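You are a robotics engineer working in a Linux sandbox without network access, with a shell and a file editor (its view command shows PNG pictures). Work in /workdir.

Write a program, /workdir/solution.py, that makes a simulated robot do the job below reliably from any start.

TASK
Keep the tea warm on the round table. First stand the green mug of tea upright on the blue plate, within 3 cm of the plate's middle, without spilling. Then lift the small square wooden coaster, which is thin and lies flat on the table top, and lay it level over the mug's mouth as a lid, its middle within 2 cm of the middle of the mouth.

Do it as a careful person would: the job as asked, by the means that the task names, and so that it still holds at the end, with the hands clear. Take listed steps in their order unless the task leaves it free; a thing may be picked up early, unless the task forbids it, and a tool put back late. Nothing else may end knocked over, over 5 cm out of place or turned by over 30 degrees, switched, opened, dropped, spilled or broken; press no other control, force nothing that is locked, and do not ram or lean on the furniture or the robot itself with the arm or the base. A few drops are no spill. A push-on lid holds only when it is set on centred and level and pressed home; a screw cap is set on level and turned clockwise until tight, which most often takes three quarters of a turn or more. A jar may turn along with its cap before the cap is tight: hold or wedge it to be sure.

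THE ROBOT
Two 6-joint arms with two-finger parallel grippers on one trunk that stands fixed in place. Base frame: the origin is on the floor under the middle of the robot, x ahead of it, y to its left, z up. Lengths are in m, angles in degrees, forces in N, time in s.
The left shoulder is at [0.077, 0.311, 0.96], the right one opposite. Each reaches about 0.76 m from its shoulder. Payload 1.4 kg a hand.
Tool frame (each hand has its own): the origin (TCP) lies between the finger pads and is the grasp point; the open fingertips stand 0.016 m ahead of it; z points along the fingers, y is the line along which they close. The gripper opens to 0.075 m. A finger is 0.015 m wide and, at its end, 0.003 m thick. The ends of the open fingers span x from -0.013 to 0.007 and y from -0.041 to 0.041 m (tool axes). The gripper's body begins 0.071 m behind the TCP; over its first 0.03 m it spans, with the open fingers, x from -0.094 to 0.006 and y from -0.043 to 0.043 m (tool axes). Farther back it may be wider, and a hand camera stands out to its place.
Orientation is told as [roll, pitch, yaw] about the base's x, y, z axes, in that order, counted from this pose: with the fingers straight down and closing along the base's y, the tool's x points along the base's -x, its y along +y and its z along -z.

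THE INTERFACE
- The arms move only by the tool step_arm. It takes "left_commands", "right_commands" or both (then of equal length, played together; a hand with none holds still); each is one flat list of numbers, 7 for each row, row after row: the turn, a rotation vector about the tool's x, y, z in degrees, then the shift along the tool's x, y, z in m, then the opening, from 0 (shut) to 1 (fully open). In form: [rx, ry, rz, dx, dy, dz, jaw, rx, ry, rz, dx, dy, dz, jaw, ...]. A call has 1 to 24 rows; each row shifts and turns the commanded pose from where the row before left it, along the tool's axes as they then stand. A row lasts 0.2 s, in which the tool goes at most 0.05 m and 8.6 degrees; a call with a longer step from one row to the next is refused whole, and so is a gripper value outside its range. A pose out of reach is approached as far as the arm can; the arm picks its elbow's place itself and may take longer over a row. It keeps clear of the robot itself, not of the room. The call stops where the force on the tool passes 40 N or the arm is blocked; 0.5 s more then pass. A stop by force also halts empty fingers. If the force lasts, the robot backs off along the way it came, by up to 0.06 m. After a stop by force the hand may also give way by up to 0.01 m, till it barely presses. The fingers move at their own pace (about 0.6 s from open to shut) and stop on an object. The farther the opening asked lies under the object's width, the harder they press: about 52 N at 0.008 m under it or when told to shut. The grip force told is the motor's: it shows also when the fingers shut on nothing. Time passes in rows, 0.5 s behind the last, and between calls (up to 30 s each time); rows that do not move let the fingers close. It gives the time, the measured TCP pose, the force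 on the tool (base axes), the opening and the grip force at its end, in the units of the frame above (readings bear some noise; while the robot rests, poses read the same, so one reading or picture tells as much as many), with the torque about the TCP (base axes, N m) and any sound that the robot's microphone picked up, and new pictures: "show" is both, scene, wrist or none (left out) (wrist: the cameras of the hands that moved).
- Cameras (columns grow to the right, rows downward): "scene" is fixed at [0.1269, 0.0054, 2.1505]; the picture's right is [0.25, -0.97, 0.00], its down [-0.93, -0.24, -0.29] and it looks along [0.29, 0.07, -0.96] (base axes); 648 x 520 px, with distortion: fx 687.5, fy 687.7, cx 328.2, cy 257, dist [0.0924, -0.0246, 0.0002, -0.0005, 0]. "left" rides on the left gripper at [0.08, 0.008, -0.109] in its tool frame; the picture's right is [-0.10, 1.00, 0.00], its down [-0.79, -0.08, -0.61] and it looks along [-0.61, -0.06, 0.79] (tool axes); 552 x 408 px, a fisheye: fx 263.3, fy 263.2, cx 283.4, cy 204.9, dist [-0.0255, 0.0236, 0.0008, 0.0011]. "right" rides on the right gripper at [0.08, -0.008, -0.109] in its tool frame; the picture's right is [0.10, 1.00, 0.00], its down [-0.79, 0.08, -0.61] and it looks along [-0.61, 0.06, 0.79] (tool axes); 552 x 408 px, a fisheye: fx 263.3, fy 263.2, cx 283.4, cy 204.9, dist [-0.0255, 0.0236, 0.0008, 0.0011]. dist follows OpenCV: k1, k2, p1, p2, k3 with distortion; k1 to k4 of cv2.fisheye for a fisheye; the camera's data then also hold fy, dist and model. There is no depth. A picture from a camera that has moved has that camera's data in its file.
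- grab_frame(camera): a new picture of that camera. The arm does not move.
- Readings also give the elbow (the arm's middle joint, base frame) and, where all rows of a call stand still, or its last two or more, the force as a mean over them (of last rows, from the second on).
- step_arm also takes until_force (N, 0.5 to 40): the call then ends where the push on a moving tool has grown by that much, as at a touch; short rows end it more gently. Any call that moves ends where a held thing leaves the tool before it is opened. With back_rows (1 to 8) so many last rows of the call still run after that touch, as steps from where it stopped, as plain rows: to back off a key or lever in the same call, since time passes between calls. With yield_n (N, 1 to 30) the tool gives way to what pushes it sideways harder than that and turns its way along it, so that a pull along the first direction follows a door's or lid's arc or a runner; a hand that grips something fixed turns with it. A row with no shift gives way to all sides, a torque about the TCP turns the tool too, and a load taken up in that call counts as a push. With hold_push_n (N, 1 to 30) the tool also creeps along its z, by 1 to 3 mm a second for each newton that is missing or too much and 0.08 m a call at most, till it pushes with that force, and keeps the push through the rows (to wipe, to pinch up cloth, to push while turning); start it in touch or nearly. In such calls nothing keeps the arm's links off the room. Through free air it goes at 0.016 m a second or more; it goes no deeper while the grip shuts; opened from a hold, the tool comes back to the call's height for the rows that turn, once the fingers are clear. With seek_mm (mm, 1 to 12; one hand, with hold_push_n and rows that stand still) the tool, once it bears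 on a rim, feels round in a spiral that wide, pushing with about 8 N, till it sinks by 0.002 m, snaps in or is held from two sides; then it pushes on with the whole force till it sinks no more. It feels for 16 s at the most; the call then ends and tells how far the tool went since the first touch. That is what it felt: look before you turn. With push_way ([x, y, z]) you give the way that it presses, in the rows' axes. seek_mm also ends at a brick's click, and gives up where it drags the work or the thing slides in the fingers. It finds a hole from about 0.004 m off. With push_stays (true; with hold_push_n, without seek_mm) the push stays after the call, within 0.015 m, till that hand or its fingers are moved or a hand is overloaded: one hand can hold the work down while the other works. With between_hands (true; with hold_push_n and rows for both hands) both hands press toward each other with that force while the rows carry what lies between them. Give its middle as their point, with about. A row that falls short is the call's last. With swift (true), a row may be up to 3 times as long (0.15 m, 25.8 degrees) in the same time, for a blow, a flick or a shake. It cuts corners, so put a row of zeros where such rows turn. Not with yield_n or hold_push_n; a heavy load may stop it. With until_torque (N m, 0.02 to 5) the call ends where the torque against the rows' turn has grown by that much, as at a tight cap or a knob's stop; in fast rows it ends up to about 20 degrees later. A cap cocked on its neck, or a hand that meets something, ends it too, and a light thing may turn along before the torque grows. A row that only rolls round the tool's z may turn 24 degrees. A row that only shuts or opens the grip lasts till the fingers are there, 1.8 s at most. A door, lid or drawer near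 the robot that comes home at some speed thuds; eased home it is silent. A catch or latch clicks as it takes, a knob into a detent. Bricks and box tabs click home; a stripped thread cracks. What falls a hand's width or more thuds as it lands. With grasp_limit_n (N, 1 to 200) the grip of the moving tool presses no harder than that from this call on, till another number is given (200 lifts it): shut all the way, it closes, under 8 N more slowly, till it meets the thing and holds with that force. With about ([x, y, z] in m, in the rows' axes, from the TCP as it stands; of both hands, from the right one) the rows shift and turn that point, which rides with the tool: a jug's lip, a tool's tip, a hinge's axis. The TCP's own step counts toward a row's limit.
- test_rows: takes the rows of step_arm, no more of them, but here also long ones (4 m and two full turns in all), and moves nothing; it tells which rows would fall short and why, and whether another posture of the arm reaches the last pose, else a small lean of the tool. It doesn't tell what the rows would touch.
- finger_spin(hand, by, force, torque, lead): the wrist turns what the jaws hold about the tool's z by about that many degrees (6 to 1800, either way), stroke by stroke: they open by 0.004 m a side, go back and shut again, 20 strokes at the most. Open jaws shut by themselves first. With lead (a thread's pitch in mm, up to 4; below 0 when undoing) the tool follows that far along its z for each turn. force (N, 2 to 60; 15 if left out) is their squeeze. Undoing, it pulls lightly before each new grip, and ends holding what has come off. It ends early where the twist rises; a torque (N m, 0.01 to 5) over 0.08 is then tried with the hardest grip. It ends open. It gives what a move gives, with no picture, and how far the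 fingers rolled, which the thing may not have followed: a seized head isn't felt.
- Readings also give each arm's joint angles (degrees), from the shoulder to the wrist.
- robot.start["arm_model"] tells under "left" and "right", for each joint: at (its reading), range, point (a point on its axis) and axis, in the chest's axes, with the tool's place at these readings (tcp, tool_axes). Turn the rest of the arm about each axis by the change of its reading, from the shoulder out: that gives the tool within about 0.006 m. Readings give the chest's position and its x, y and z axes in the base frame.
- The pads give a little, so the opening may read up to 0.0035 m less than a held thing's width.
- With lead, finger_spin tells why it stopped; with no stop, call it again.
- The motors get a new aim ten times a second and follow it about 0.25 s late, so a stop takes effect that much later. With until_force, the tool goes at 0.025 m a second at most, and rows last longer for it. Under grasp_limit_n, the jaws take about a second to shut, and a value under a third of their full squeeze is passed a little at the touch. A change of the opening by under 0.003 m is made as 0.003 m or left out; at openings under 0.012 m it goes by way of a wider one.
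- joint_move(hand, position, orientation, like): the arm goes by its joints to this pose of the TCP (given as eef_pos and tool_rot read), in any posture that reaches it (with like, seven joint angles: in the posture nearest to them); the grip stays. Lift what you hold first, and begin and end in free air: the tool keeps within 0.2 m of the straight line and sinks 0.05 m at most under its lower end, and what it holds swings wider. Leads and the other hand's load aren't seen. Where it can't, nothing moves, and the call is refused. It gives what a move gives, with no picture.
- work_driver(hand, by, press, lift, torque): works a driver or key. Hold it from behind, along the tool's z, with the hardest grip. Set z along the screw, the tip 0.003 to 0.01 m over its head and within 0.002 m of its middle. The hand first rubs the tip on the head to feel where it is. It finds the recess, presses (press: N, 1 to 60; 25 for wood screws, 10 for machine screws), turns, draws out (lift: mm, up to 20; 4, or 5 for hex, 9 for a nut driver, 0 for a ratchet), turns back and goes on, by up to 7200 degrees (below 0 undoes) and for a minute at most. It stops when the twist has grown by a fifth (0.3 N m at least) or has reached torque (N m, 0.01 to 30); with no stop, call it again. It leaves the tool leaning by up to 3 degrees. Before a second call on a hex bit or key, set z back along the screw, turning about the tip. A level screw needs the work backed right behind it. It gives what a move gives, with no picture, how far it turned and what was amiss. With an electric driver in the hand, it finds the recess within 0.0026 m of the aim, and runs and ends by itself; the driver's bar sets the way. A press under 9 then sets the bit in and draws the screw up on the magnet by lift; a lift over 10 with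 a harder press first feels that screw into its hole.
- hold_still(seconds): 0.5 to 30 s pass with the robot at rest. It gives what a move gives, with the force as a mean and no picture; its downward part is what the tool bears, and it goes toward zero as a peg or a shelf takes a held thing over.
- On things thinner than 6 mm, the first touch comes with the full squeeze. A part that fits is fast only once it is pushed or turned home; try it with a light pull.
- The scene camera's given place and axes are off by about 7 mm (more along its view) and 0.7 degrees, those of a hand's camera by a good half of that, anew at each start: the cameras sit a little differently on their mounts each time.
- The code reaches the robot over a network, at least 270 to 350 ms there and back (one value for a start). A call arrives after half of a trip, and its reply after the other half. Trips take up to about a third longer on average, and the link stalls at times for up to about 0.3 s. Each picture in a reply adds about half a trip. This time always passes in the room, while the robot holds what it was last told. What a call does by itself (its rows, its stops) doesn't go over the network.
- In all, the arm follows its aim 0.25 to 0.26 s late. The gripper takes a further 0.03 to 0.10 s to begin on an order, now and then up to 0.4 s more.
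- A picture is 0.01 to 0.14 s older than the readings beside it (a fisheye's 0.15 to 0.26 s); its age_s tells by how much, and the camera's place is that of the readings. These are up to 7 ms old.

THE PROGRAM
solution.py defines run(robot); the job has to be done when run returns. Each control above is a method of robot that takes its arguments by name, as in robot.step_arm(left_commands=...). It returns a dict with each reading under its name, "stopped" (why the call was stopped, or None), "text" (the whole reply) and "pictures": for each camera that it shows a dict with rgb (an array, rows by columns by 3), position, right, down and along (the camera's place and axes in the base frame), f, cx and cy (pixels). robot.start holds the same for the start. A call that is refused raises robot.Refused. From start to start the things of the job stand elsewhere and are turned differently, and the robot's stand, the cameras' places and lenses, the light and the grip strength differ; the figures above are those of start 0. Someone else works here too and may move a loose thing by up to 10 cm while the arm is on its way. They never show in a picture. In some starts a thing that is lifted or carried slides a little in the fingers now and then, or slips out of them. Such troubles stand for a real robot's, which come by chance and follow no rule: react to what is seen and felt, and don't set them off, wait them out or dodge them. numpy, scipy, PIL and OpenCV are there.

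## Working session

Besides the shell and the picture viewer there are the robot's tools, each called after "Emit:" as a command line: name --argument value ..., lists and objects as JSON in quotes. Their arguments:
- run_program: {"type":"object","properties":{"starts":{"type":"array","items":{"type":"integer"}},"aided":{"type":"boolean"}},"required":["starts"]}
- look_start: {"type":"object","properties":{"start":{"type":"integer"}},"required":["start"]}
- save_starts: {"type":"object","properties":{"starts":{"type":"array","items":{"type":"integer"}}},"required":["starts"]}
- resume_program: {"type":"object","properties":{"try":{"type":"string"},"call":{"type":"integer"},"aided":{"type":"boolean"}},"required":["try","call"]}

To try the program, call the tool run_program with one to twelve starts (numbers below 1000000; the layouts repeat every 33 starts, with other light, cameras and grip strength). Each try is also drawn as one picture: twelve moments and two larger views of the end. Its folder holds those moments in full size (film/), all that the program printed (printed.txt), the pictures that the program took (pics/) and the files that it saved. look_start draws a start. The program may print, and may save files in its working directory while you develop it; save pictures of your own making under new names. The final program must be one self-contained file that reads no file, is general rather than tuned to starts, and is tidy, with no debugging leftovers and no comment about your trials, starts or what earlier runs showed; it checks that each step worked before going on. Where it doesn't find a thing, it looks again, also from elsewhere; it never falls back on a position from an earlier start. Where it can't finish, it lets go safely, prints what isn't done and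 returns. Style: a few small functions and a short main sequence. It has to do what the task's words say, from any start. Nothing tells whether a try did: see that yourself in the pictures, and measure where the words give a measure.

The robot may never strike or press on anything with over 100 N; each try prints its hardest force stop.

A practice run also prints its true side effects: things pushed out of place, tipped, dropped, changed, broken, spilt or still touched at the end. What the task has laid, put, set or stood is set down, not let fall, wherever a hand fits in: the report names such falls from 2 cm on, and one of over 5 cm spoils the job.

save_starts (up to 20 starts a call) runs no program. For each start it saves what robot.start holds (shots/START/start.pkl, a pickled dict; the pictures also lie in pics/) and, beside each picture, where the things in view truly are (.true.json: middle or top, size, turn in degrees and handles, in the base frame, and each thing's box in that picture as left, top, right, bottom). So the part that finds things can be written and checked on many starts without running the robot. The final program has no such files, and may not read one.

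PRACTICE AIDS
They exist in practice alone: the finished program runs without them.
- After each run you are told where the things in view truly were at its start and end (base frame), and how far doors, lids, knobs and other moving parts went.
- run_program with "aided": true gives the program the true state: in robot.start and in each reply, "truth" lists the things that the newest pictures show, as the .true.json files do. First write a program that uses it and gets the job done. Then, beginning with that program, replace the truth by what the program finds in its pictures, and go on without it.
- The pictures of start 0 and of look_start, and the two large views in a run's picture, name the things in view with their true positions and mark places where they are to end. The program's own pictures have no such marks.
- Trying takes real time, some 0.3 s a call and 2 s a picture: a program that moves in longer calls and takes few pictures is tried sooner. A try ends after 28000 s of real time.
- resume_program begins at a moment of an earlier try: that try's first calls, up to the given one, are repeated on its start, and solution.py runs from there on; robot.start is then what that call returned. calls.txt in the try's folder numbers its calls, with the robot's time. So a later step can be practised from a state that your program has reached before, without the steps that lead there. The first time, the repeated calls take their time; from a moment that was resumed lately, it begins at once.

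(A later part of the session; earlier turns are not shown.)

View /workdir/dev/a.png

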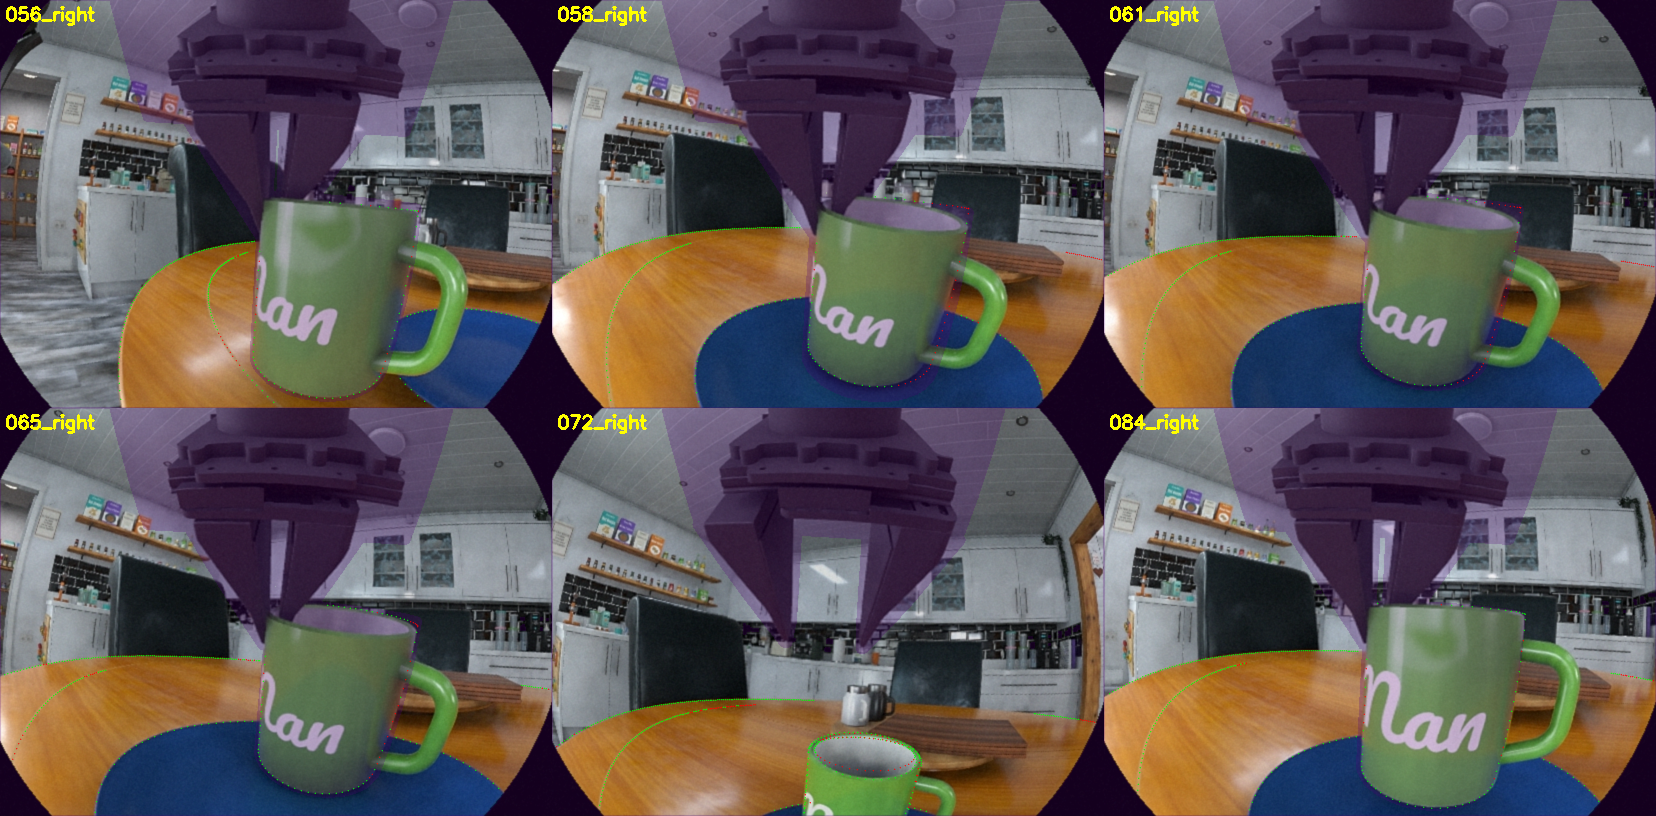

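```bash
cd /workdir && wc -l src/*.py && cat src/a_head.py src/b_vision.py
```

```text
  101 src/a_head.py
  227 src/b_vision.py
  187 src/c_hand.py
  156 src/d_scene.py
  184 src/e_plan.py
  251 src/f_steps.py
 1106 total
"""Stand the mug of tea on the plate, then lay the coaster on it as a lid.

Both things are wider than the gripper opens. The mug is pinched by its wall, above the tea.
The coaster is slid part way over the table's edge and pinched by its faces.
The arms' readings are only rough, so every approach is steered by fitting the outlines of the
things to the pictures. Units are m, rad and N; a thing's origin is the middle of its underside.
"""
from contextlib import suppress

import cv2
import numpy as np
from scipy.spatial.transform import Rotation

X, Y, Z = np.eye(3)
DEG = np.pi / 180

TABLE_TOP, TABLE_RADIUS, TABLE_SLAB, INLAY_RADIUS = 0.78, 0.589, 0.03, 0.502
TRAY_RADIUS, TRAY_HEIGHT = 0.21, 0.16
PLATE_RADIUS, PLATE_RIM, PLATE_FLOOR = 0.0997, 0.0195, 0.006
MUG_RADIUS, MUG_FOOT, MOUTH_RADIUS, MUG_HEIGHT, TEA_LEVEL, MUG_WEIGHT = 0.04, 0.038, 0.036, 0.092, 0.049, 3.6
HANDLE = np.array([[54, 0, 72], [64, 0, 72], [70, 0, 62], [70, 0, 48], [66, 0, 36], [56, 0, 28]]) / 1000
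COASTER_HALF, COASTER_THICK = 0.0475, 0.0055
OPEN_FINGER = np.array([[-47.2, 37.5, -45], [-27.8, 37.5, -15], [-5.2, 37.5, 16], [7, 38.5, 18], [7, 41.9, 2],
                        [7, 44.3, -12], [7, 49.6, -25], [7, 55.1, -38], [7, 60.1, -50]]) / 1000


class Setback(Exception):
    """A step did not work out; the hands withdraw and the job goes on from a new look."""


# ---------------------------------------------------------------- geometry

class Pose:
    """A position p and a rotation matrix R, or a whole array of them."""

    def __init__(self, p, R=np.eye(3)):
        shape = np.broadcast_shapes(np.shape(p)[:-1], np.shape(R)[:-2])
        self.p, self.R = np.broadcast_to(p, (*shape, 3)), np.broadcast_to(R, (*shape, 3, 3))

    def __getitem__(self, index):
        return Pose(self.p[index], self.R[index])

    def __add__(self, shift):
        return Pose(self.p + shift, self.R)

    def __matmul__(self, inner):
        return Pose(self.place(inner.p), self.R @ inner.R)

    def place(self, points):
        return self.p + np.einsum('...ij,...j->...i', self.R, points)

    def each(self):
        """With a further axis, to be paired with each of a list of points or poses."""
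        return Pose(self.p[..., None, :], self.R[..., None, :, :])

    def inverse(self):
        return Pose(-np.einsum('...ji,...j->...i', self.R, self.p), np.swapaxes(self.R, -1, -2))


def vector(*parts):
    return np.stack(np.broadcast_arrays(*parts), -1)


def turn(axis, angle=1.0):
    rotvec = np.multiply.outer(angle, axis)
    return Rotation.from_rotvec(rotvec.reshape(-1, 3)).as_matrix().reshape(*rotvec.shape, 3)


def rotvec(R):
    return Rotation.from_matrix(np.array(R)).as_rotvec()


def attitude(heading, dip, roll=0.0):
    """Tool axes for fingers that point this way; with no roll the camera hangs under them."""
    return turn(Z, heading) @ turn(Y, dip + np.pi / 2) @ turn(Z, roll)


def level(angle):
    return vector(np.cos(angle), np.sin(angle), 0)


def bearing(offset):
    return np.arctan2(offset[..., 1], offset[..., 0])


def span(offset):
    return np.hypot(offset[..., 0], offset[..., 1])


def circle(radius, count):
    return radius * level(np.arange(count) * 2 * np.pi / count)


def ramp(value, zero, one):
    return np.clip((value - zero) / (one - zero), 0, 1)


def peak(scores):
    return np.unravel_index(np.argmax(scores), np.shape(scores))


# ---------------------------------------------------------------- seeing

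SHAPE_DOUBT = 0.0006


class View:
    """A picture with its lens, its camera's pose, and how well each pixel's colour suits each thing."""

    def __init__(self, picture):
        self.lens = picture
        u, _, v = np.linalg.svd(np.array([picture['right'], picture['down'], picture['along']], float).T)
        self.pose = Pose(np.array(picture['position'], float), u @ v)
        self.rgb = cv2.GaussianBlur(np.float32(picture['rgb']), (0, 0), 0.6)
        self.clear = cv2.erode(np.float32(self.rgb.sum(-1) > 12), np.ones((3, 3)), borderValue=0)
        r, g, b = self.rgb.transpose(2, 0, 1) / (self.rgb.sum(-1) + 30)
        yellow = self.rgb[..., 1] - self.rgb[..., 2]
        yellow = yellow / max(np.percentile(yellow, 93), 20)
        self.colour = {
            'table': ramp(r - b, 0.04, 0.16),
            'plate': ramp(b - np.maximum(r, g), 0.04, 0.14),
            'mug': ramp(g - np.maximum(r, b), -0.02, 0.05) * ramp(g - b, 0.03, 0.09),
            'coaster': ramp(r - g, 0.02, 0.06) * ramp(g - b, 0, 0.04) * ramp(yellow + 3 * (g - b), 1.45, 0.85),
            'fingers': ramp(np.ptp([r, g, b], axis=0), 0.2, 0.08) * ramp(self.rgb.min(-1), 150, 120)}

    def pixels(self, points):
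        lens, d = self.lens, self.lens['dist']
        x, y, z = np.moveaxis((points - self.pose.p) @ self.pose.R, -1, 0)
        if lens['model'] == 'fisheye':
            r = np.hypot(x, y) + 1e-12
            angle = np.arctan2(r, z)
            scale = angle * np.polyval([*d[3::-1], 1], angle ** 2) / r
            x, y = x * scale, y * scale
        else:
            x, y = x / z, y / z
            r2 = np.minimum(x * x + y * y, 1.5)
            scale = np.polyval([d[4], d[1], d[0], 1], r2)
            x, y = (x * scale + 2 * d[2] * x * y + d[3] * (r2 + 2 * x * x),
                    y * scale + 2 * d[3] * x * y + d[2] * (r2 + 2 * y * y))
        return vector(lens['f'] * x + lens['cx'], lens['fy'] * y + lens['cy'])

    def cover(self, corners):
        """The part of the picture that a convex body covers, with a border."""
        between = np.linspace(corners, corners[:, None], 5)
        hull = cv2.convexHull(np.int32(self.pixels(between.reshape(-1, 3))))
        return cv2.polylines(cv2.fillConvexPoly(np.zeros_like(self.clear), hull, 1), [hull], True, 1, 5)


def sample(image, pixels):
    return cv2.remap(image, np.float32(pixels), None, cv2.INTER_LINEAR)


def hoop(radius, height, count):
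    """Points round a circle and the steps from one to the next, anticlockwise."""
    points = circle(radius, count)
    return points + Z * height, np.cross(Z, points) * 2 * np.pi / count


def silhouette(foot, head, eye, cuts=1):
    """Outline of the convex body between two level polygons, as seen from eye."""
    side = np.roll(foot, -1, 0) - foot
    facing = np.einsum('ij,ij->i', np.cross(side, head - foot), eye - foot) > 0
    points, steps = [], []
    for corners, face_seen in ((head, eye[2] > head[0, 2]), (foot, eye[2] < foot[0, 2])):
        step = (np.roll(corners, -1, 0) - corners) / cuts
        sense = np.where(facing != (corners is head), 1, -1)[:, None]
        for k in range(cuts):
            points.append((corners + step * (k + 0.5))[facing != face_seen])
            steps.append((step * sense)[facing != face_seen])
    for i in np.flatnonzero(facing != np.roll(facing, 1)):
        count = int(np.linalg.norm(head[i] - foot[i]) / 0.005) + 1
        step = (head[i] - foot[i]) / count
        points.append(foot[i] + step * (np.arange(count)[:, None] + 0.5))
        steps.append(np.tile(-step if facing[i] else step, (count, 1)))
    return np.vstack(points), np.vstack(steps)


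def body(name):
    """The polygons at the foot and at the head of a thing."""
    if name == 'table':
        return circle(TABLE_RADIUS, 480) - Z * TABLE_SLAB, circle(TABLE_RADIUS, 480) - Z * 0.001
    if name == 'mug':
        return circle(MUG_FOOT, 64) + Z * 0.002, circle(MUG_RADIUS, 64) + Z * (MUG_HEIGHT - 0.001)
    square = COASTER_HALF * np.array([[1, 1, 0], [-1, 1, 0], [-1, -1, 0], [1, -1, 0]])
    return square, square + Z * COASTER_THICK


def outlines(name, eye):
    """The lines of a thing that show from eye, in its own frame: (kind, points, steps)."""
    if name == 'table':
        inlay, steps = hoop(INLAY_RADIUS, 0, 480)
        plain = span(inlay - eye) < 5 * eye[2]
        edge, along = silhouette(*body(name), eye)
        rays = np.linspace(eye, edge, 20)
        free = ((span(rays) > TRAY_RADIUS) | (rays[..., 2] > TRAY_HEIGHT)).all(0)
        return [('edge', edge[free], along[free])] + [('stripe', inlay[plain], steps[plain])] * int(plain.any())
    if name == 'plate':
        return [('edge', *hoop(PLATE_RADIUS, PLATE_RIM, 100))] * int(eye[2] > PLATE_RIM + 0.015)
    if name == 'mug':
        mouth, steps = hoop(MOUTH_RADIUS, MUG_HEIGHT, 48)
        return ([('edge', mouth, -steps)] * int(eye[2] > MUG_HEIGHT + 0.02)
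                + [('edge', *silhouette(*body(name), eye))] * int(eye[2] < 0.5))
    if name == 'coaster':
        return [('edge', *silhouette(*body(name), eye, 20))]
    lines = [np.vstack(np.linspace(side[:-1], side[1:], 6, endpoint=False, axis=1))
             for side in (OPEN_FINGER[::-1], OPEN_FINGER * [1, -1, 1])]
    return [('edge', (line[1:] + line[:-1]) / 2, np.diff(line, axis=0)) for line in lines]


def nearest_edges(view, name, kind, pixels, normals, reach):
    """For each outline point: how far along its normal the picture has that line, and how surely."""
    offsets = np.arange(-reach - 3, reach + 3.1, 0.5)
    track = pixels[:, None] + normals[:, None] * offsets[:, None]
    rgb, own, clear, mug = (sample(image, track) for image in (view.rgb, view.colour[name], view.clear, view.colour['mug']))
    clear *= (mug < 0.5) | (name == 'mug')

    def at(values, k):
        return values[:, 6 + k:len(offsets) - 6 + k]

    if kind == 'stripe':
        pale = rgb[..., 1] + rgb[..., 2]
        score = 1.5 * (at(pale, 0) - np.maximum(at(pale, -6), at(pale, 6))) * at(own, -6) * at(own, 6)
    else:
        darker = ramp(at(rgb[..., 0], 4) / (at(rgb[..., 0], -4) + 1), 1.1, 1.4) * (name == 'coaster')
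        score = np.linalg.norm(at(rgb, -2) - at(rgb, 2), axis=-1) * (at(own, -4) - at(own, 4) * (1 - darker))
    seen = at(clear, -5) * at(clear, 5) > 0.9
    score = np.maximum(score, 0) * seen
    offsets = offsets[6:-6]
    best = np.argmax(score * np.exp(-0.5 * (offsets / reach) ** 2), axis=1)
    inner = np.clip(best, 1, len(offsets) - 2)
    a, b, c = (score[np.arange(len(best)), inner + k] for k in (-1, 0, 1))
    found = offsets[inner] + 0.25 * np.clip((c - a) / np.maximum(2 * b - a - c, 1e-6), -2, 2)
    return found, ramp(b, 6, 20) * (best == inner), seen[:, len(offsets) // 2]


def match(view, name, pose, reach):
    """Outline points of a thing, their pull on the picture (per m), misses, weights and shares in view.

    Pull and miss are in pixels, or in a coarser unit for what is so near that its shape is the greater doubt.
    """
    rows = [np.zeros((0, 9))]
    for kind, points, steps in outlines(name, pose.inverse().place(view.pose.p)):
        points, steps = pose.place(points), steps @ pose.R.T
        pixels = view.pixels(points)
        along = (view.pixels(points + steps * 0.01) - pixels) * 100
        length = np.linalg.norm(along, axis=1) + 1e-9
        normals = along[:, ::-1] * [-1, 1] / length[:, None]
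        pull = ((view.pixels(points + 1e-5 * np.eye(3)[:, None]) - pixels) * normals).sum(-1).T / 1e-5
        unit = np.hypot(1, SHAPE_DOUBT * (name != 'fingers') * np.linalg.norm(pull, axis=1, keepdims=True))
        miss, sure, seen = nearest_edges(view, name, kind, pixels, normals * unit, reach)
        share = np.minimum(length / 4, 1) * (np.linalg.norm(points - view.pose.p, axis=1) > 0.04)
        rows.append(np.column_stack([points, pull / unit, miss, sure * share, seen * share]))
    rows = np.vstack(rows)
    return rows[:, :3], rows[:, 3:6], rows[:, 6], rows[:, 7], rows[:, 8]


def nudged(pose, change, pivot):
    return Pose(pivot + change[:3], turn(change[3:])) @ (pose + -pivot)


def doubt(across=0.0, up=0.0, tilt=0.0, twist=0.0):
    """How far a pose may be off, in m and degrees."""
    return np.array([across, across, up, tilt * DEG, tilt * DEG, twist * DEG])


def fit(view, poses, doubts, reaches, pivot=None):
    """Move things and camera (which turns about pivot) until the outlines lie on the picture's edges.

    doubts names the things to be used, and 'camera' if it may move; reaches are in pixels, one a round.
    Returns the new poses and each thing's support: how many outline points agree, and how many are in view.
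    """
    names = [name for name in doubts if name != 'camera']
    poses, given = {name: poses[name] for name in names}, view.pose
    spread = np.concatenate([doubts.get(name, doubt()) for name in ['camera'] + names])
    pivot = view.pose.p if pivot is None else pivot
    moved = np.zeros(len(spread))
    for reach in reaches:
        matches = [match(view, name, poses[name], reach) for name in names]
        blocks = []
        for i, (name, (points, pull, *_)) in enumerate(zip(names, matches), 1):
            block = np.zeros((len(points), len(spread)))
            block[:, :6] = -np.hstack([pull, np.cross(points - pivot, pull)])
            block[:, 6 * i:6 * i + 6] = np.hstack([pull, np.cross(points - poses[name].p, pull)])
            blocks.append(block * spread)
        slope = np.vstack(blocks)
        miss, weight = (np.concatenate([m[k] for m in matches]) for k in (2, 3))
        step, blur = np.zeros(len(spread)), max(reach / 4, 1)
        for scale in np.geomspace(reach, blur, 6):
            trust = weight / (1 + ((miss - slope @ step) / scale) ** 2) ** 2 / (2 * blur) ** 2
            step = np.linalg.solve((slope.T * trust) @ slope + np.eye(len(spread)), slope.T @ (trust * miss) - moved)
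        moved += step
        change = (step * spread).reshape(-1, 6)
        view.pose, pivot = nudged(view.pose, change[0], pivot), pivot + change[0, :3]
        poses = {name: nudged(poses[name], c, poses[name].p) for name, c in zip(names, change[1:])}
    poses['camera'], view.pose = view.pose, given
    agree = [m[3][abs(m[2] - block @ step) < 1.5].sum() for m, block in zip(matches, blocks)]
    return poses, {name: (a, m[4].sum()) for name, a, m in zip(names, agree, matches)}


def search(view, name, height, allowed):
    """The pose, standing at this height, where the picture looks most like the thing."""
    cell = 0.0025
    places = vector(*np.mgrid[0.15:1.4:cell, -0.75:0.75:cell], height)
    size, lift, band = {'table': (TABLE_RADIUS, 0, 0.02),
                        'plate': (PLATE_RADIUS, PLATE_RIM, 0.015),
                        'mug': (MOUTH_RADIUS, MUG_HEIGHT, -0.006),
                        'coaster': (COASTER_HALF, COASTER_THICK, 0.012)}[name]
    image = sample(view.colour[name] - 0.5, view.pixels(places + Z * lift))
    half = int((size + 0.04) / cell)
    grid = vector(*np.mgrid[-half:half + 1, -half:half + 1], 0) * cell
    spins, scores = turn(Z, np.arange(0, 90, 6 if name == 'coaster' else 90) * DEG), []
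    for spin in spins:
        outside = ((abs(grid @ spin).max(-1) if name == 'coaster' else span(grid)) - size) / band
        inner, outer = (outside > -1) & (outside <= 0), (outside > 0) & (outside < 1)
        scores.append(cv2.filter2D(image, -1, inner / inner.sum() - outer / outer.sum(), borderType=cv2.BORDER_CONSTANT))
    spin, *place = peak(np.where(allowed(places), scores, -1))
    return Pose(places[tuple(place)], spins[spin])


def with_handle(view, mug):
    """The mug's pose with its x axis toward the handle; what lies in front of the wall tells nothing."""
    poses = Pose(mug.p, turn(Z, np.arange(0, 360, 3) * DEG))
    pixels = view.pixels(poses.each().place(HANDLE))
    unseen = sample(view.cover(mug.place(np.vstack(body('mug')))), pixels)
    green = ((sample(view.colour['mug'], pixels) - 0.3) * (1 - unseen)).sum(1)
    return poses[np.argmax(np.roll(green, 1) + green + np.roll(green, -1))]
```

```bash
cd /workdir && cat src/c_hand.py src/d_scene.py
```

```text
# ---------------------------------------------------------------- the arms

LINKS = (((0, 0, 0), Z), ((0.02, 0, 0), Y), ((0, 0, 0.264), Y), ((0.245, 0, 0.06), Y), ((0, 0, 0.074), -X), ((0, 0, 0), Z))
WRIST_TO_TCP = np.array([0.044, 0, 0.1663])
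LOW, HIGH = np.array([[-140, -88, -88, 2, -88, -118], [140, 118, 85, 178, 88, 118]]) * DEG
STIFFNESS, FRICTION = np.array([80, 80, 62, 11, 10, 10]), np.array([0.15, 0.85, 0.42, 0.32, 0.25, 0.2]) * DEG
DROOP, WRIST_SPARE = np.array([[0, 0.3, 0, 0.2, 0, 0], [0, 0, 0, 5, 0, 0]]) * DEG
FULL_OPENING, GRIP_OPENING = 0.075, 0.04
FINGER_END, FINGER_WIDTH = np.array([0.007, 0, 0.017]), 0.017


def finger(sign, opening):
    """Corners of a finger in tool axes: four at its tip, then four at its root."""
    return np.array([[x, sign * (opening / 2 + y), z]
                     for z, back, thick in ((0.017, -0.01, 0.003), (-0.062, -0.078, 0.028))
                     for x in (0.007, back) for y in (0, thick)])


def hull(opening):
    """Balls that stand for the hand: middles in tool axes, radii, and the gap that each should keep."""
    fingers = np.array([finger(sign, opening) for sign in (1, -1)])
    rows = [[*corner, 0, 0.007 + 0.013 * part]
            for part in (0, 0.25, 0.6, 1) for corner in (fingers[:, 1:4:2] * (1 - part) + fingers[:, 5::2] * part).reshape(-1, 3)]
    rows += [[x, y, -0.086, 0.015, 0.02] for x in (-0.08, -0.008) for y in (-0.03, 0.03)]
    rows += [[-0.044, 0, z, 0.04, 0.02] for z in (-0.12, -0.17)] + [[0.08, 0, -0.115, 0.025, 0.02]]
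    rows = np.array(rows)
    return rows[:, :3], rows[:, 3], rows[:, 4]


class Hand:
    """One arm. Its goals are true poses; error is how these differ from what the motors read."""

    def __init__(self, robot, side):
        self.robot, self.side, self.reply = robot, side, robot.start
        self.outward = 1 if side == 'left' else -1
        self.base = np.array(robot.start['chest position']) + [0.06, 0.3 * self.outward, 0]
        self.mount = self.reading.inverse() @ View(robot.start['pictures'][side]).pose
        self.error = Pose(np.zeros(3))
        self.aim, self.trim = self.joints(self.reading)[0], np.zeros(6)
        self.goal, self.opening, self.load = self.reading, FULL_OPENING, 0.0
        self.held = self.grip = self.taken_at = self.way_out = None

    @property
    def reading(self):
        turned = Rotation.from_euler('xyz', self.reply[self.side + '_tool_rot'], degrees=True).as_matrix()
        return Pose(np.array(self.reply[self.side + '_eef_pos']), turned @ np.diag([-1, 1, -1]))

    @property
    def pose(self):
        return self.true(self.reading)

    @property
    def gap(self):
        return self.reply[self.side + '_opening']

    @property
    def weight(self):
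        return MUG_WEIGHT if self.held == 'mug' else 0.0

    def true(self, reading):
        return Pose(reading.p + self.error.p, self.error.R @ reading.R)

    def as_read(self, pose):
        return Pose(pose.p - self.error.p, self.error.R.T @ pose.R)

    def forward(self, q):
        pose = Pose(self.base)
        for (offset, axis), angle in zip(LINKS, np.moveaxis(q, -1, 0)):
            pose = pose @ Pose(offset, turn(axis, angle))
        return pose @ Pose(WRIST_TO_TCP)

    def joints(self, pose):
        """The joint angles for a pose as it is read, and how much farther the arm could stretch."""
        wrist = pose.place(-WRIST_TO_TCP) - self.base
        azimuth = bearing(wrist)
        axes = turn(Z, -azimuth) @ pose.R
        dip, yaw = np.arctan2(-axes[..., 2, 2], axes[..., 0, 2]), np.arcsin(np.clip(axes[..., 1, 2], -1, 1))
        roll = np.arctan2(axes[..., 1, 0], axes[..., 1, 1])
        out, up = span(wrist) - 0.02 - 0.074 * np.cos(dip), wrist[..., 2] + 0.074 * np.sin(dip)
        upper, fore, kink = 0.264, np.hypot(0.245, 0.06), np.arctan2(0.06, 0.245)
        chord, slope = np.hypot(out, up), np.arctan2(up, out)
        first, second = (np.arccos(np.clip((a * a + chord ** 2 - b * b) / (2 * a * chord), -1, 1))
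                         for a, b in ((upper, fore), (fore, upper)))
        shoulder, forearm = np.pi / 2 - slope - first, second - slope + kink
        return vector(azimuth, shoulder, forearm - shoulder, np.pi / 2 + dip - forearm, yaw, roll), upper + fore - chord

    def ease(self, poses):
        """How far these poses are from the arm's limits: 1 is ample, 0 is at a limit."""
        slack, poses = self.joints(self.as_read(poses))[1], poses + -self.error.p * [1, 1, 0]
        q, wrist = self.joints(poses)[0], poses.place(-WRIST_TO_TCP)
        off_trunk = np.maximum(wrist[..., 0] - 0.24, abs(wrist[..., 1]) - 0.32)
        off_limits = np.minimum(q - WRIST_SPARE - LOW, HIGH - q).min(-1)
        return np.min([slack / 0.015, off_trunk / 0.025, off_limits / (10 * DEG)], axis=0)

    def wanted(self, goal):
        return self.joints(self.as_read(goal))[0]

    def bracing(self, q):
        """What the soft joints have to be aimed beyond q to bear the load, or to press if it is below 0."""
        point = self.grip.p if self.held else FINGER_END
        heights = self.forward(q + 1e-4 * np.vstack([np.zeros(6), np.eye(6)])).place(point)[:, 2]
        return self.load * (heights[1:] - heights[0]) / 1e-4 / STIFFNESS

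    def play(self, aims=(), pace=0.03, rest=0, show='none'):
        """Go through these joint angles, at most pace far in a row, then stand still for some rows."""
        rows = []
        for aim in np.clip(np.reshape(aims, (-1, 6)), LOW + 2 * DEG, HIGH - 2 * DEG):
            count = 1
            while True:
                path = self.forward(np.linspace(self.aim, aim, count + 1))
                steps = path[:-1].inverse() @ path[1:]
                turns = rotvec(steps.R) / DEG
                excess = max(np.linalg.norm(steps.p, axis=1).max() / pace, np.linalg.norm(turns, axis=1).max() / (200 * pace))
                if excess <= 1:
                    break
                count = int(count * excess) + 1
            rows += np.hstack([turns, steps.p]).tolist()
            self.aim = aim
        rows = [row + [self.opening / FULL_OPENING] for row in rows + [[0.0] * 6] * rest]
        for first in range(0, len(rows), 24):
            self.reply = self.robot.step_arm(**{self.side + '_commands': sum(rows[first:first + 24], [])}, show=show)
            halt = self.reply['stopped'] or 'out of reach' in self.reply['text'] and 'a pose is out of reach'
            if halt:
                self.aim_anew()
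            if self.held and self.gap < 0.001:
                lost, self.held, self.load = self.held, None, 0.0
                raise Setback(f'the {lost} has left the fingers')
            if halt:
                raise Setback(halt)

    def aim_anew(self):
        """After a halt the commanded pose is not known: set it to the pose that is read."""
        self.aim, self.goal, self.trim = self.joints(self.reading)[0], self.pose, np.zeros(6)
        position, orientation, like = (self.reply[self.side + key] for key in ('_eef_pos', '_tool_rot', '_joint angles'))
        with suppress(self.robot.Refused):
            self.reply = self.robot.joint_move(hand=self.side, position=position, orientation=orientation, like=like)

    def drive(self, goals, pace, learn=True):
        """Go through poses, aiming the soft joints beyond them by what friction and load will take.

        In free air the hand can learn what the joints still fall short by, and make up for it in the next move.
        """
        wanted = self.wanted(goals)
        sense = np.clip(np.diff(wanted, axis=0, prepend=self.joints(self.reading)[0][None]) / (0.3 * DEG), -1, 1)
        self.goal = goals[-1]
        self.play(wanted + sense * FRICTION - DROOP + self.trim + [self.bracing(q) for q in wanted], pace)
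        if learn:
            self.trim = np.clip(self.trim + 0.4 * (wanted[-1] - self.joints(self.reading)[0]), -3 * DEG, 3 * DEG)

    def move(self, goal, pace=0.03, learn=True):
        """Go straight to a pose."""
        step = self.goal.inverse() @ goal
        parts = np.linspace(0, 1, int(np.linalg.norm(step.p) / 0.03) + 2)[1:]
        self.drive(self.goal @ Pose(np.outer(parts, step.p), turn(rotvec(step.R), parts)), pace, learn)

    def bear(self, load):
        """Take up or give off a load where the hand is."""
        self.load = load
        self.move(self.goal, 0.01, learn=False)

    def relax(self):
        """Take the strain out of the joints, so that the hand doesn't spring away when it comes free."""
        self.load, self.trim, self.goal = 0.0, np.zeros(6), self.pose
        self.play([self.joints(self.reading)[0]], 0.01)

    def open(self, opening):
        self.opening = opening
        self.play(rest=4)

    def picture(self):
        self.play(rest=2, show='wrist')
        return View(self.reply['pictures'][self.side])

    def view(self):
        """A picture placed where the hand is thought to be, the gripper left out."""
        view = self.picture()
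        view.pose = self.pose @ self.mount
        housing = np.array([[x, y, z] for x in (-0.094, 0.008) for y in (-0.046, 0.046) for z in (-0.13, -0.062)])
        for corners in (housing, finger(1, self.gap), finger(-1, self.gap)):
            view.clear *= 1 - view.cover(self.pose.place(corners))
        return view

    def seen_at(self, camera):
        true, reading = camera @ self.mount.inverse(), self.reading
        self.error = Pose(true.p - reading.p, true.R @ reading.R.T)


# ---------------------------------------------------------------- the things on the table

NEAR, FAR = (14, 9, 6, 4, 3, 3), (40, 28, 18, 12, 8, 5, 3, 3)


def shows(support):
    agreeing, in_view = support
    return agreeing > max(8, 0.4 * in_view)


def belies(support):
    agreeing, in_view = support
    return in_view > 12 and agreeing < 0.3 * in_view


class Scene:
    """Where the things stand. The fixed camera sets the frame; the hands are placed in it by their cameras."""

    def __init__(self, robot):
        self.robot, self.hands = robot, [Hand(robot, side) for side in ('left', 'right')]
        self.things, self.camera, self.lidded = {}, None, False

    def __getitem__(self, name):
        return self.things[name]

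    @property
    def carrier(self):
        return next((hand for hand in self.hands if hand.held), None)

    @property
    def held(self):
        return self.carrier and self.carrier.held

    @property
    def plated(self):
        return 'mug' in self.things and self.held != 'mug' and span(self['mug'].p - self['plate'].p) < 0.018

    def inset(self, points):
        """How far inside the table's edge."""
        return TABLE_RADIUS - span(points - self['table'].p)

    def view(self):
        view = View(self.robot.grab_frame(camera='scene')['pictures']['scene'])
        view.pose = self.camera or view.pose
        return view

    def find_table(self, view):
        guess = search(view, 'table', TABLE_TOP, lambda places: places[..., 0] > TABLE_RADIUS + 0.15)
        poses, support = fit(view, {'table': guess}, {'camera': doubt(up=0.01), 'table': doubt(0.02)}, (12, 8, 5, 3))
        if not shows(support['table']):
            raise Setback("the table isn't found")
        self.things['table'] = poses['table']
        self.camera = view.pose = poses['camera']

    def find(self, view, name, near=None):
        """Look for a thing all over the table, or about a place and at its height; True if it is found."""
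        def allowed(places):
            if near is not None:
                return span(places - near) < 0.04
            return (self.inset(places) > 0) & (self.inset(places) < TABLE_RADIUS - TRAY_RADIUS)

        guess = search(view, name, TABLE_TOP if near is None else near[2], allowed)
        if name == 'mug' and span(guess.p - self['plate'].p) < PLATE_RADIUS:
            guess += Z * PLATE_FLOOR
        poses, support = fit(view, {name: guess}, {name: doubt(0.01, twist=5 * (name == 'coaster'))}, (6, 4, 3, 3))
        if shows(support[name]):
            self.things[name] = with_handle(view, poses[name]) if name == 'mug' else poses[name]
        return shows(support[name])

    def survey(self):
        """Find all that is not in a hand: with the fixed camera, or else with the hands' cameras."""
        view = self.view()
        if 'table' not in self.things:
            self.find_table(view)
        mouth_hidden = 'mug' in self.things and not self.held and not self.find(view, 'mug')
        self.lidded = mouth_hidden and self.find(view, 'coaster', self['mug'].p + Z * MUG_HEIGHT)
        for name in ('plate',) if self.lidded else ('plate', 'mug', 'coaster'):
            if name == self.held or self.find(view, name):
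                continue
            if not any(self.find(self.look(hand, 'table'), name) for hand in self.hands if not hand.held):
                raise Setback(f"the {name} isn't found")
        if self.lidded:
            self.look(min(self.hands, key=lambda hand: span(hand.pose.p - self['mug'].p)), 'plate', loose='mug')

    def look(self, hand, anchor, loose=None):
        """Find where the hand truly is, counted from the anchor thing; the loose thing is placed anew."""
        view = hand.view()
        if hand.held:
            self.things[hand.held] = hand.pose @ hand.grip
        doubts = {name: doubt(0.003, twist=2 * (name == 'coaster')) for name in self.things if name != hand.held}
        doubts[anchor][:2] = 0
        if loose:
            doubts[loose] = doubt(0.015, twist=8 * (loose == 'coaster'))
        target, screen, clear = loose or anchor, hand.held or self.lidded and 'coaster', view.clear
        if screen and screen != target:
            view.clear = clear * (1 - view.cover(self[screen].place(np.vstack(body(screen)))))
        fits = [fit(view, self.things, {**doubts, 'camera': doubt(0.005, 0.005, 1, 1) * wide}, reaches, hand.pose.p)
                for wide, reaches in ((1, NEAR), (3, FAR))]
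        poses, support = max(fits, key=lambda result: sum(np.sqrt(agreeing) for agreeing, _ in result[1].values()))
        around = sum(agreeing for name, (agreeing, _) in support.items() if name != target or name == 'table')
        if around < 15 or target != 'table' and belies(support[target]):
            raise Setback(f"the {hand.side} hand doesn't see the {target} where it was")
        hand.seen_at(poses['camera'])
        view.pose, view.clear = poses['camera'], clear
        if loose:
            self.things[loose] = poses[loose]
        if hand.held:
            self.check_grip(hand, view)
        return view

    def find_lean(self, hand):
        """A mug that has slipped may lean on the plate's rim: try some slants under its mouth."""
        view, mug = self.look(hand, 'table'), self['mug']
        mouth = mug.place(Z * MUG_HEIGHT)
        slants = turn(np.cross(Z, level(bearing(mouth - self['plate'].p))), np.array([-12, 0, 12, 24]) * DEG)
        guesses = Pose(mouth + Z * 0.004, slants @ mug.R) @ Pose(-Z * MUG_HEIGHT)
        fits = [fit(view, {'mug': guess}, {'mug': doubt(0.005, 0.005, 5)}, FAR) for guess in guesses]
        poses, support = max(fits, key=lambda result: result[1]['mug'])
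        if shows(support['mug']) and span(poses['mug'].R[:, 2]) > 4 * DEG:
            self.things['mug'] = poses['mug']

    def check_grip(self, hand, view):
        """See how the held thing sits in the fingers now. The hand's own camera has the coaster edge-on."""
        name = hand.held
        self.things[name] = hand.pose @ hand.grip
        view, spread = (view, doubt(0.005, 0.005, 4)) if name == 'mug' else (self.view(), doubt(0.01, twist=8))
        fits = [fit(view, self.things, {name: spread}, reaches) for reaches in (NEAR, FAR)]
        poses, support = max(fits, key=lambda result: result[1][name])
        if shows(support[name]):
            self.things[name] = poses[name]
        elif name == 'coaster':
            self.find(view, name, self[name].p)
        hand.grip = hand.pose.inverse() @ self[name]

    def room(self, points, ignore=()):
        """How far these points are from the nearest obstacle, each taken as an upright cylinder."""
        ignore = {*ignore, self.held, 'handle' if self.held == 'mug' else None}
        posts = {'table': ('table', Z * 0, TABLE_RADIUS),
                 'tray': ('table', Z * TRAY_HEIGHT, TRAY_RADIUS),
                 'plate': ('plate', Z * PLATE_RIM, PLATE_RADIUS),
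                 'mug': ('mug', Z * MUG_HEIGHT, MUG_RADIUS),
                 'handle': ('mug', vector(0.06, 0, 0.077), 0.016),
                 'coaster': ('coaster', Z * COASTER_THICK, COASTER_HALF * np.sqrt(2))}
        tops = [(self[name].place(top), radius)
                for post, (name, top, radius) in posts.items() if name in self.things and post not in ignore]
        gaps = [np.maximum(span(points - top) - radius, points[..., 2] - top[2]) for top, radius in tops]
        return np.min([0.55 - abs(points[..., 1]), *gaps], axis=0)

    def comfort(self, hand, poses, opening=GRIP_OPENING, ignore=()):
        """How well these tool poses suit the arm's joints and the room about the hand: 1 is ample, 0 is none."""
        middles, radii, gaps = hull(opening)
        room = self.room(poses.each().place(middles), ('coaster', *ignore))
        ease = hand.ease(poses)
        return np.minimum(ease, ((room - radii) / gaps).min(-1) + 0.05 * ease)
```

```bash
cd /workdir && cat src/e_plan.py
```

```text
# ---------------------------------------------------------------- planning

HEADINGS = np.arange(-180, 180, 5) * DEG
WALL_DIPS, PRESS_DIPS = np.arange(24, 59, 2) * DEG, np.arange(42, 71, 2) * DEG
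PINCH_DIPS, LID_DIPS = np.arange(0, 17, 4) * DEG, np.arange(0, 7, 2) * DEG
FIRMNESS = (WALL_DIPS[:, None, None] - 15 * DEG) / (25 * DEG)
PAD, PAD_FROM_MIDDLE = np.array([-0.0015, 0, 0.009]), 0.053
CLEARANCE, BESIDE_PLATE = 0.012, PLATE_RADIUS + MUG_RADIUS + 0.01


def wall_grips():
    """The mug in tool axes, for each dip, when its left or right wall is pinched well above the tea."""
    dip = WALL_DIPS[:, None]
    slant = FINGER_WIDTH * np.sin(dip)
    depth = np.minimum(0.033, (0.042 - slant) * np.tan(dip))
    end = vector((depth / np.tan(dip) - slant) / 2, [0.035, -0.035], MUG_HEIGHT - depth)
    return (Pose(end, attitude(0, dip)) @ Pose(-FINGER_END)).inverse()


def corner_grip(heading, roll):
    """The coaster in tool axes when level fingers pinch its corner; heading 0 runs along its diagonal."""
    pad = vector(1, 1, 0) * PAD_FROM_MIDDLE / np.sqrt(2) + Z * COASTER_THICK / 2
    return (Pose(pad, attitude(225 * DEG + heading, 0, roll)) @ Pose(-PAD)).inverse()


def over(place, grip, slant=np.eye(3)):
    """Tool poses, one for each heading, that have the gripped thing at this place: upright, or at this slant."""
    return Pose(place, slant @ turn(Z, HEADINGS)) @ grip.inverse().each()


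def wrist_yaw(hand, poses):
    return abs(hand.joints(poses)[0][..., 4])


def mug_comfort(scene, hand, poses, ignore=('mug', 'handle')):
    return np.minimum(scene.comfort(hand, poses, ignore=ignore), hand.ease(poses + Z * 0.025))


def plate_middle(scene):
    return scene['plate'].p + Z * PLATE_FLOOR


def delivery(scene, hand):
    """How well the hand could stand the mug on the plate with each grip; steeper fingers hold it more firmly."""
    comfort = mug_comfort(scene, hand, over(plate_middle(scene), wall_grips()))
    return np.minimum(comfort.max(-1, keepdims=True), FIRMNESS)


def plan_mug(scene, hands):
    """The hand and its pose to take the mug; if no hand reaches both mug and plate well, one to bring it nearer."""
    mug = scene['mug']
    poses = over(mug.p, wall_grips(), mug.R)
    dry = (poses.place(FINGER_END) - mug.place(Z * TEA_LEVEL))[..., 2] / 0.005
    take = np.minimum([mug_comfort(scene, hand, poses, ['mug']) for hand in hands], np.minimum(dry, FIRMNESS))
    both = np.minimum(take, [delivery(scene, hand) for hand in hands])
    best = max(delivery(scene, hand).max() for hand in scene.hands)
    scores = both if both.max() > min(0.8, best - 0.2) else take
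    turned = np.array([wrist_yaw(hand, poses) for hand in hands])
    side, *choice = peak(np.minimum(scores, 1.5) + 0.3 * WALL_DIPS[:, None, None] - 0.5 * turned)
    if scores[(side, *choice)] < 0:
        raise Setback('the mug or the plate is out of reach')
    return hands[side], poses[tuple(choice)]


def plan_handover(scene, hand):
    """A free place near the plate from which the mug can be brought on."""
    ring = scene['plate'].p + np.vstack([circle(PLATE_RADIUS + gap, 24) for gap in (0.075, 0.11)])
    free = ((scene.inset(ring) > 0.065) & (span(ring - scene['table'].p) > TRAY_RADIUS + 0.09)
            & (span(ring - scene['coaster'].p) > 0.14))
    if not free.any():
        raise Setback('there is no free place for the mug')
    both = hand, max(scene.hands, key=lambda other: delivery(scene, other).max())
    comfort = np.min([mug_comfort(scene, h, over(ring[free, None], hand.grip)).max(-1) for h in both], axis=0)
    return ring[free][np.argmax(np.minimum(comfort, 1.5) - 2 * span(ring[free] - scene['mug'].p))]


def plan_mug_place(scene, hand):
    """Where the held mug goes: on the plate, unless another grip or hand would reach that far better."""
    poses = over(plate_middle(scene), hand.grip)
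    best = max(delivery(scene, other).max() for other in scene.hands)
    if mug_comfort(scene, hand, poses).max() < min(0.3, best - 0.4):
        poses = over(plan_handover(scene, hand), hand.grip)
    comfort = np.minimum(mug_comfort(scene, hand, poses), 1.5)
    return poses[np.argmax(comfort - 0.6 * wrist_yaw(hand, poses))] @ hand.grip


def plan_carry(scene, start, goal):
    """Poses for the mug on its way, just clear of the table and the plate, so that a slip is a short fall."""
    way, twist = start.p - goal.p, bearing(goal.R.T @ start.R[:, 0])
    left = np.r_[1, np.arange(0, max(span(way) - 0.02, 0.01), 0.05)[::-1] / span(way)]
    places = goal.p + np.outer(left, way)
    under = np.interp(span(places - scene['plate'].p), (0, 0.05, BESIDE_PLATE, 0.2), (PLATE_FLOOR, PLATE_RIM, PLATE_RIM, 0))
    places[:, 2] = TABLE_TOP + under + CLEARANCE
    return Pose(places, goal.R @ turn(Z, left * twist))


def lid_grip(grip):
    """The point of the held coaster that goes over the mug's axis: a little aside, to let the lower finger in."""
    tip = grip.inverse().place(finger(1, 0)[[0, 2]])
    nearest = tip[span(tip).argmin()]
    aside = np.clip(MUG_RADIUS + 0.009 - span(nearest), 0, 0.009)
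    return grip @ Pose(-aside * level(bearing(nearest)))


def dipped(poses, point, dips):
    """Level tool poses with the fingers tipped down about this point of the tool, once for each dip."""
    pivots = poses.place(point)
    return Pose(pivots, turn(np.cross(Z, poses.R[..., 2]), dips)) @ (poses + -pivots)


def lid_poses(scene, hand, grip):
    """Tool poses that have the held coaster on the mug's rim, and how well they suit."""
    poses = dipped(over(scene['mug'].p + Z * MUG_HEIGHT, lid_grip(grip)), PAD + Z * 0.09, LID_DIPS)
    comfort = np.minimum(scene.comfort(hand, poses), hand.ease(poses + (Z * 0.04 - poses.R[..., 2] * 0.03)))
    return poses, np.minimum(comfort, 1.2) + 0.02 * comfort - 5 * LID_DIPS[:, None]


def pinch_poses(scene, hand, grip, coasters):
    """Tool poses that pinch the corners of these coaster poses, and how well they suit."""
    corners = coasters.each() @ Pose(np.zeros(3), turn(Z, np.arange(4) * 90 * DEG))
    poses = dipped(corners @ grip.inverse(), PAD, PINCH_DIPS)
    back = poses + -0.045 * poses.R[..., 2]
    comfort = np.min([scene.comfort(hand, poses), hand.ease(back), hand.ease(back + Z * 0.08)], axis=0)
    return poses, np.minimum(comfort, 1.5) - abs(PINCH_DIPS - 8 * DEG)[:, None, None]


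def pinch_ways(scene):
    """All ways to hold the coaster by a corner, with how well each could lay it on the mug."""
    grips = [corner_grip(heading * DEG, roll * DEG) for heading in np.arange(-75, 76, 7.5) for roll in (90, -90)]
    ways = [(hand, grip, lid_poses(scene, hand, grip)[1].max()) for hand in scene.hands for grip in grips]
    return [way for way in ways if way[2] > 0]


def plan_pinch(scene):
    """The hand, its pose and its grip to pinch the coaster as it lies, or None if it has to be slid first."""
    best = 0.5, None
    for hand, grip, lay in pinch_ways(scene):
        poses, comfort = pinch_poses(scene, hand, grip, scene['coaster'][None])
        score = min(comfort.max(), lay + 0.3) + 0.1 * (comfort.max() + lay)
        if score > best[0]:
            dip, _, corner = peak(comfort)
            best = score, (hand, poses[dip, 0, corner], poses[0, 0, corner].inverse() @ scene['coaster'])
    return best[1]


def plan_edge(scene):
    """The place on the table's edge to slide the coaster to."""
    coaster, plate = scene['coaster'], scene['plate'].p
    outward = level(np.arange(130, 231, 2) * DEG)
    corner = abs(outward @ coaster.R).sum(-1) / np.sqrt(2)
    inset = np.clip(PAD_FROM_MIDDLE * corner - 0.023, 0.015, 0.026)
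    places = scene['table'].p + outward * (TABLE_RADIUS - inset)[:, None]
    pinches = [np.minimum(pinch_poses(scene, hand, grip, Pose(places, coaster.R))[1].max((0, 2)), lay + 0.3)
               for hand, grip, lay in pinch_ways(scene)]
    passing = span(np.linspace(coaster.p, places, 12)[2:] - plate).min(0) - min(0.135, span(coaster.p - plate) - 0.01)
    clear = np.minimum(passing / 0.02, (span(places - plate) - 0.16) / 0.015)
    scores = np.minimum(np.max([0 * clear, *pinches], axis=0), clear.clip(max=1.3))
    best = np.argmax(scores - 2 * span(places - coaster.p))
    if scores[best] < 0.3:
        raise Setback("no place on the table's edge suits the coaster")
    return places[best]


def plan_press(scene, hands, edge):
    """The hand and its first pose to slide the coaster with a fingertip, and the place to slide it to.

    Only a steep finger takes the coaster along, so one that lies far off is first drawn nearer by a corner.
    """
    coaster = scene['coaster'].p
    way, inward = level(bearing(edge - coaster)), level(bearing(scene['table'].p - edge))
    corner = max(0.75 * body('coaster')[0] @ scene['coaster'].R.T, key=way.dot)
    goals, offsets = np.array([edge, coaster + 0.06 * way]), np.array([0.008 * inward, corner])
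    ends = np.array([coaster + offsets, goals + offsets]) + Z * COASTER_THICK
    poses = Pose(ends[:, :, None, None], attitude(HEADINGS, PRESS_DIPS[:, None])) @ Pose(-FINGER_END)
    comfort = np.array([scene.comfort(hand, poses + Z * 0.01, 0).min(0) for hand in hands])
    scores = np.minimum(comfort, ramp(PRESS_DIPS[:, None], 35 * DEG, 60 * DEG))
    scores[:, 1] -= 0.2 if span(edge - coaster) > 0.12 else np.inf
    turned = np.array([wrist_yaw(hand, poses).max(0) for hand in hands])
    side, stage, *choice = peak(scores - 0.3 * turned - 0.1 * PRESS_DIPS[:, None])
    if comfort[(side, stage, *choice)] < 0.1:
        raise Setback('the coaster is out of reach')
    return hands[side], poses[(0, stage, *choice)], goals[stage]
```

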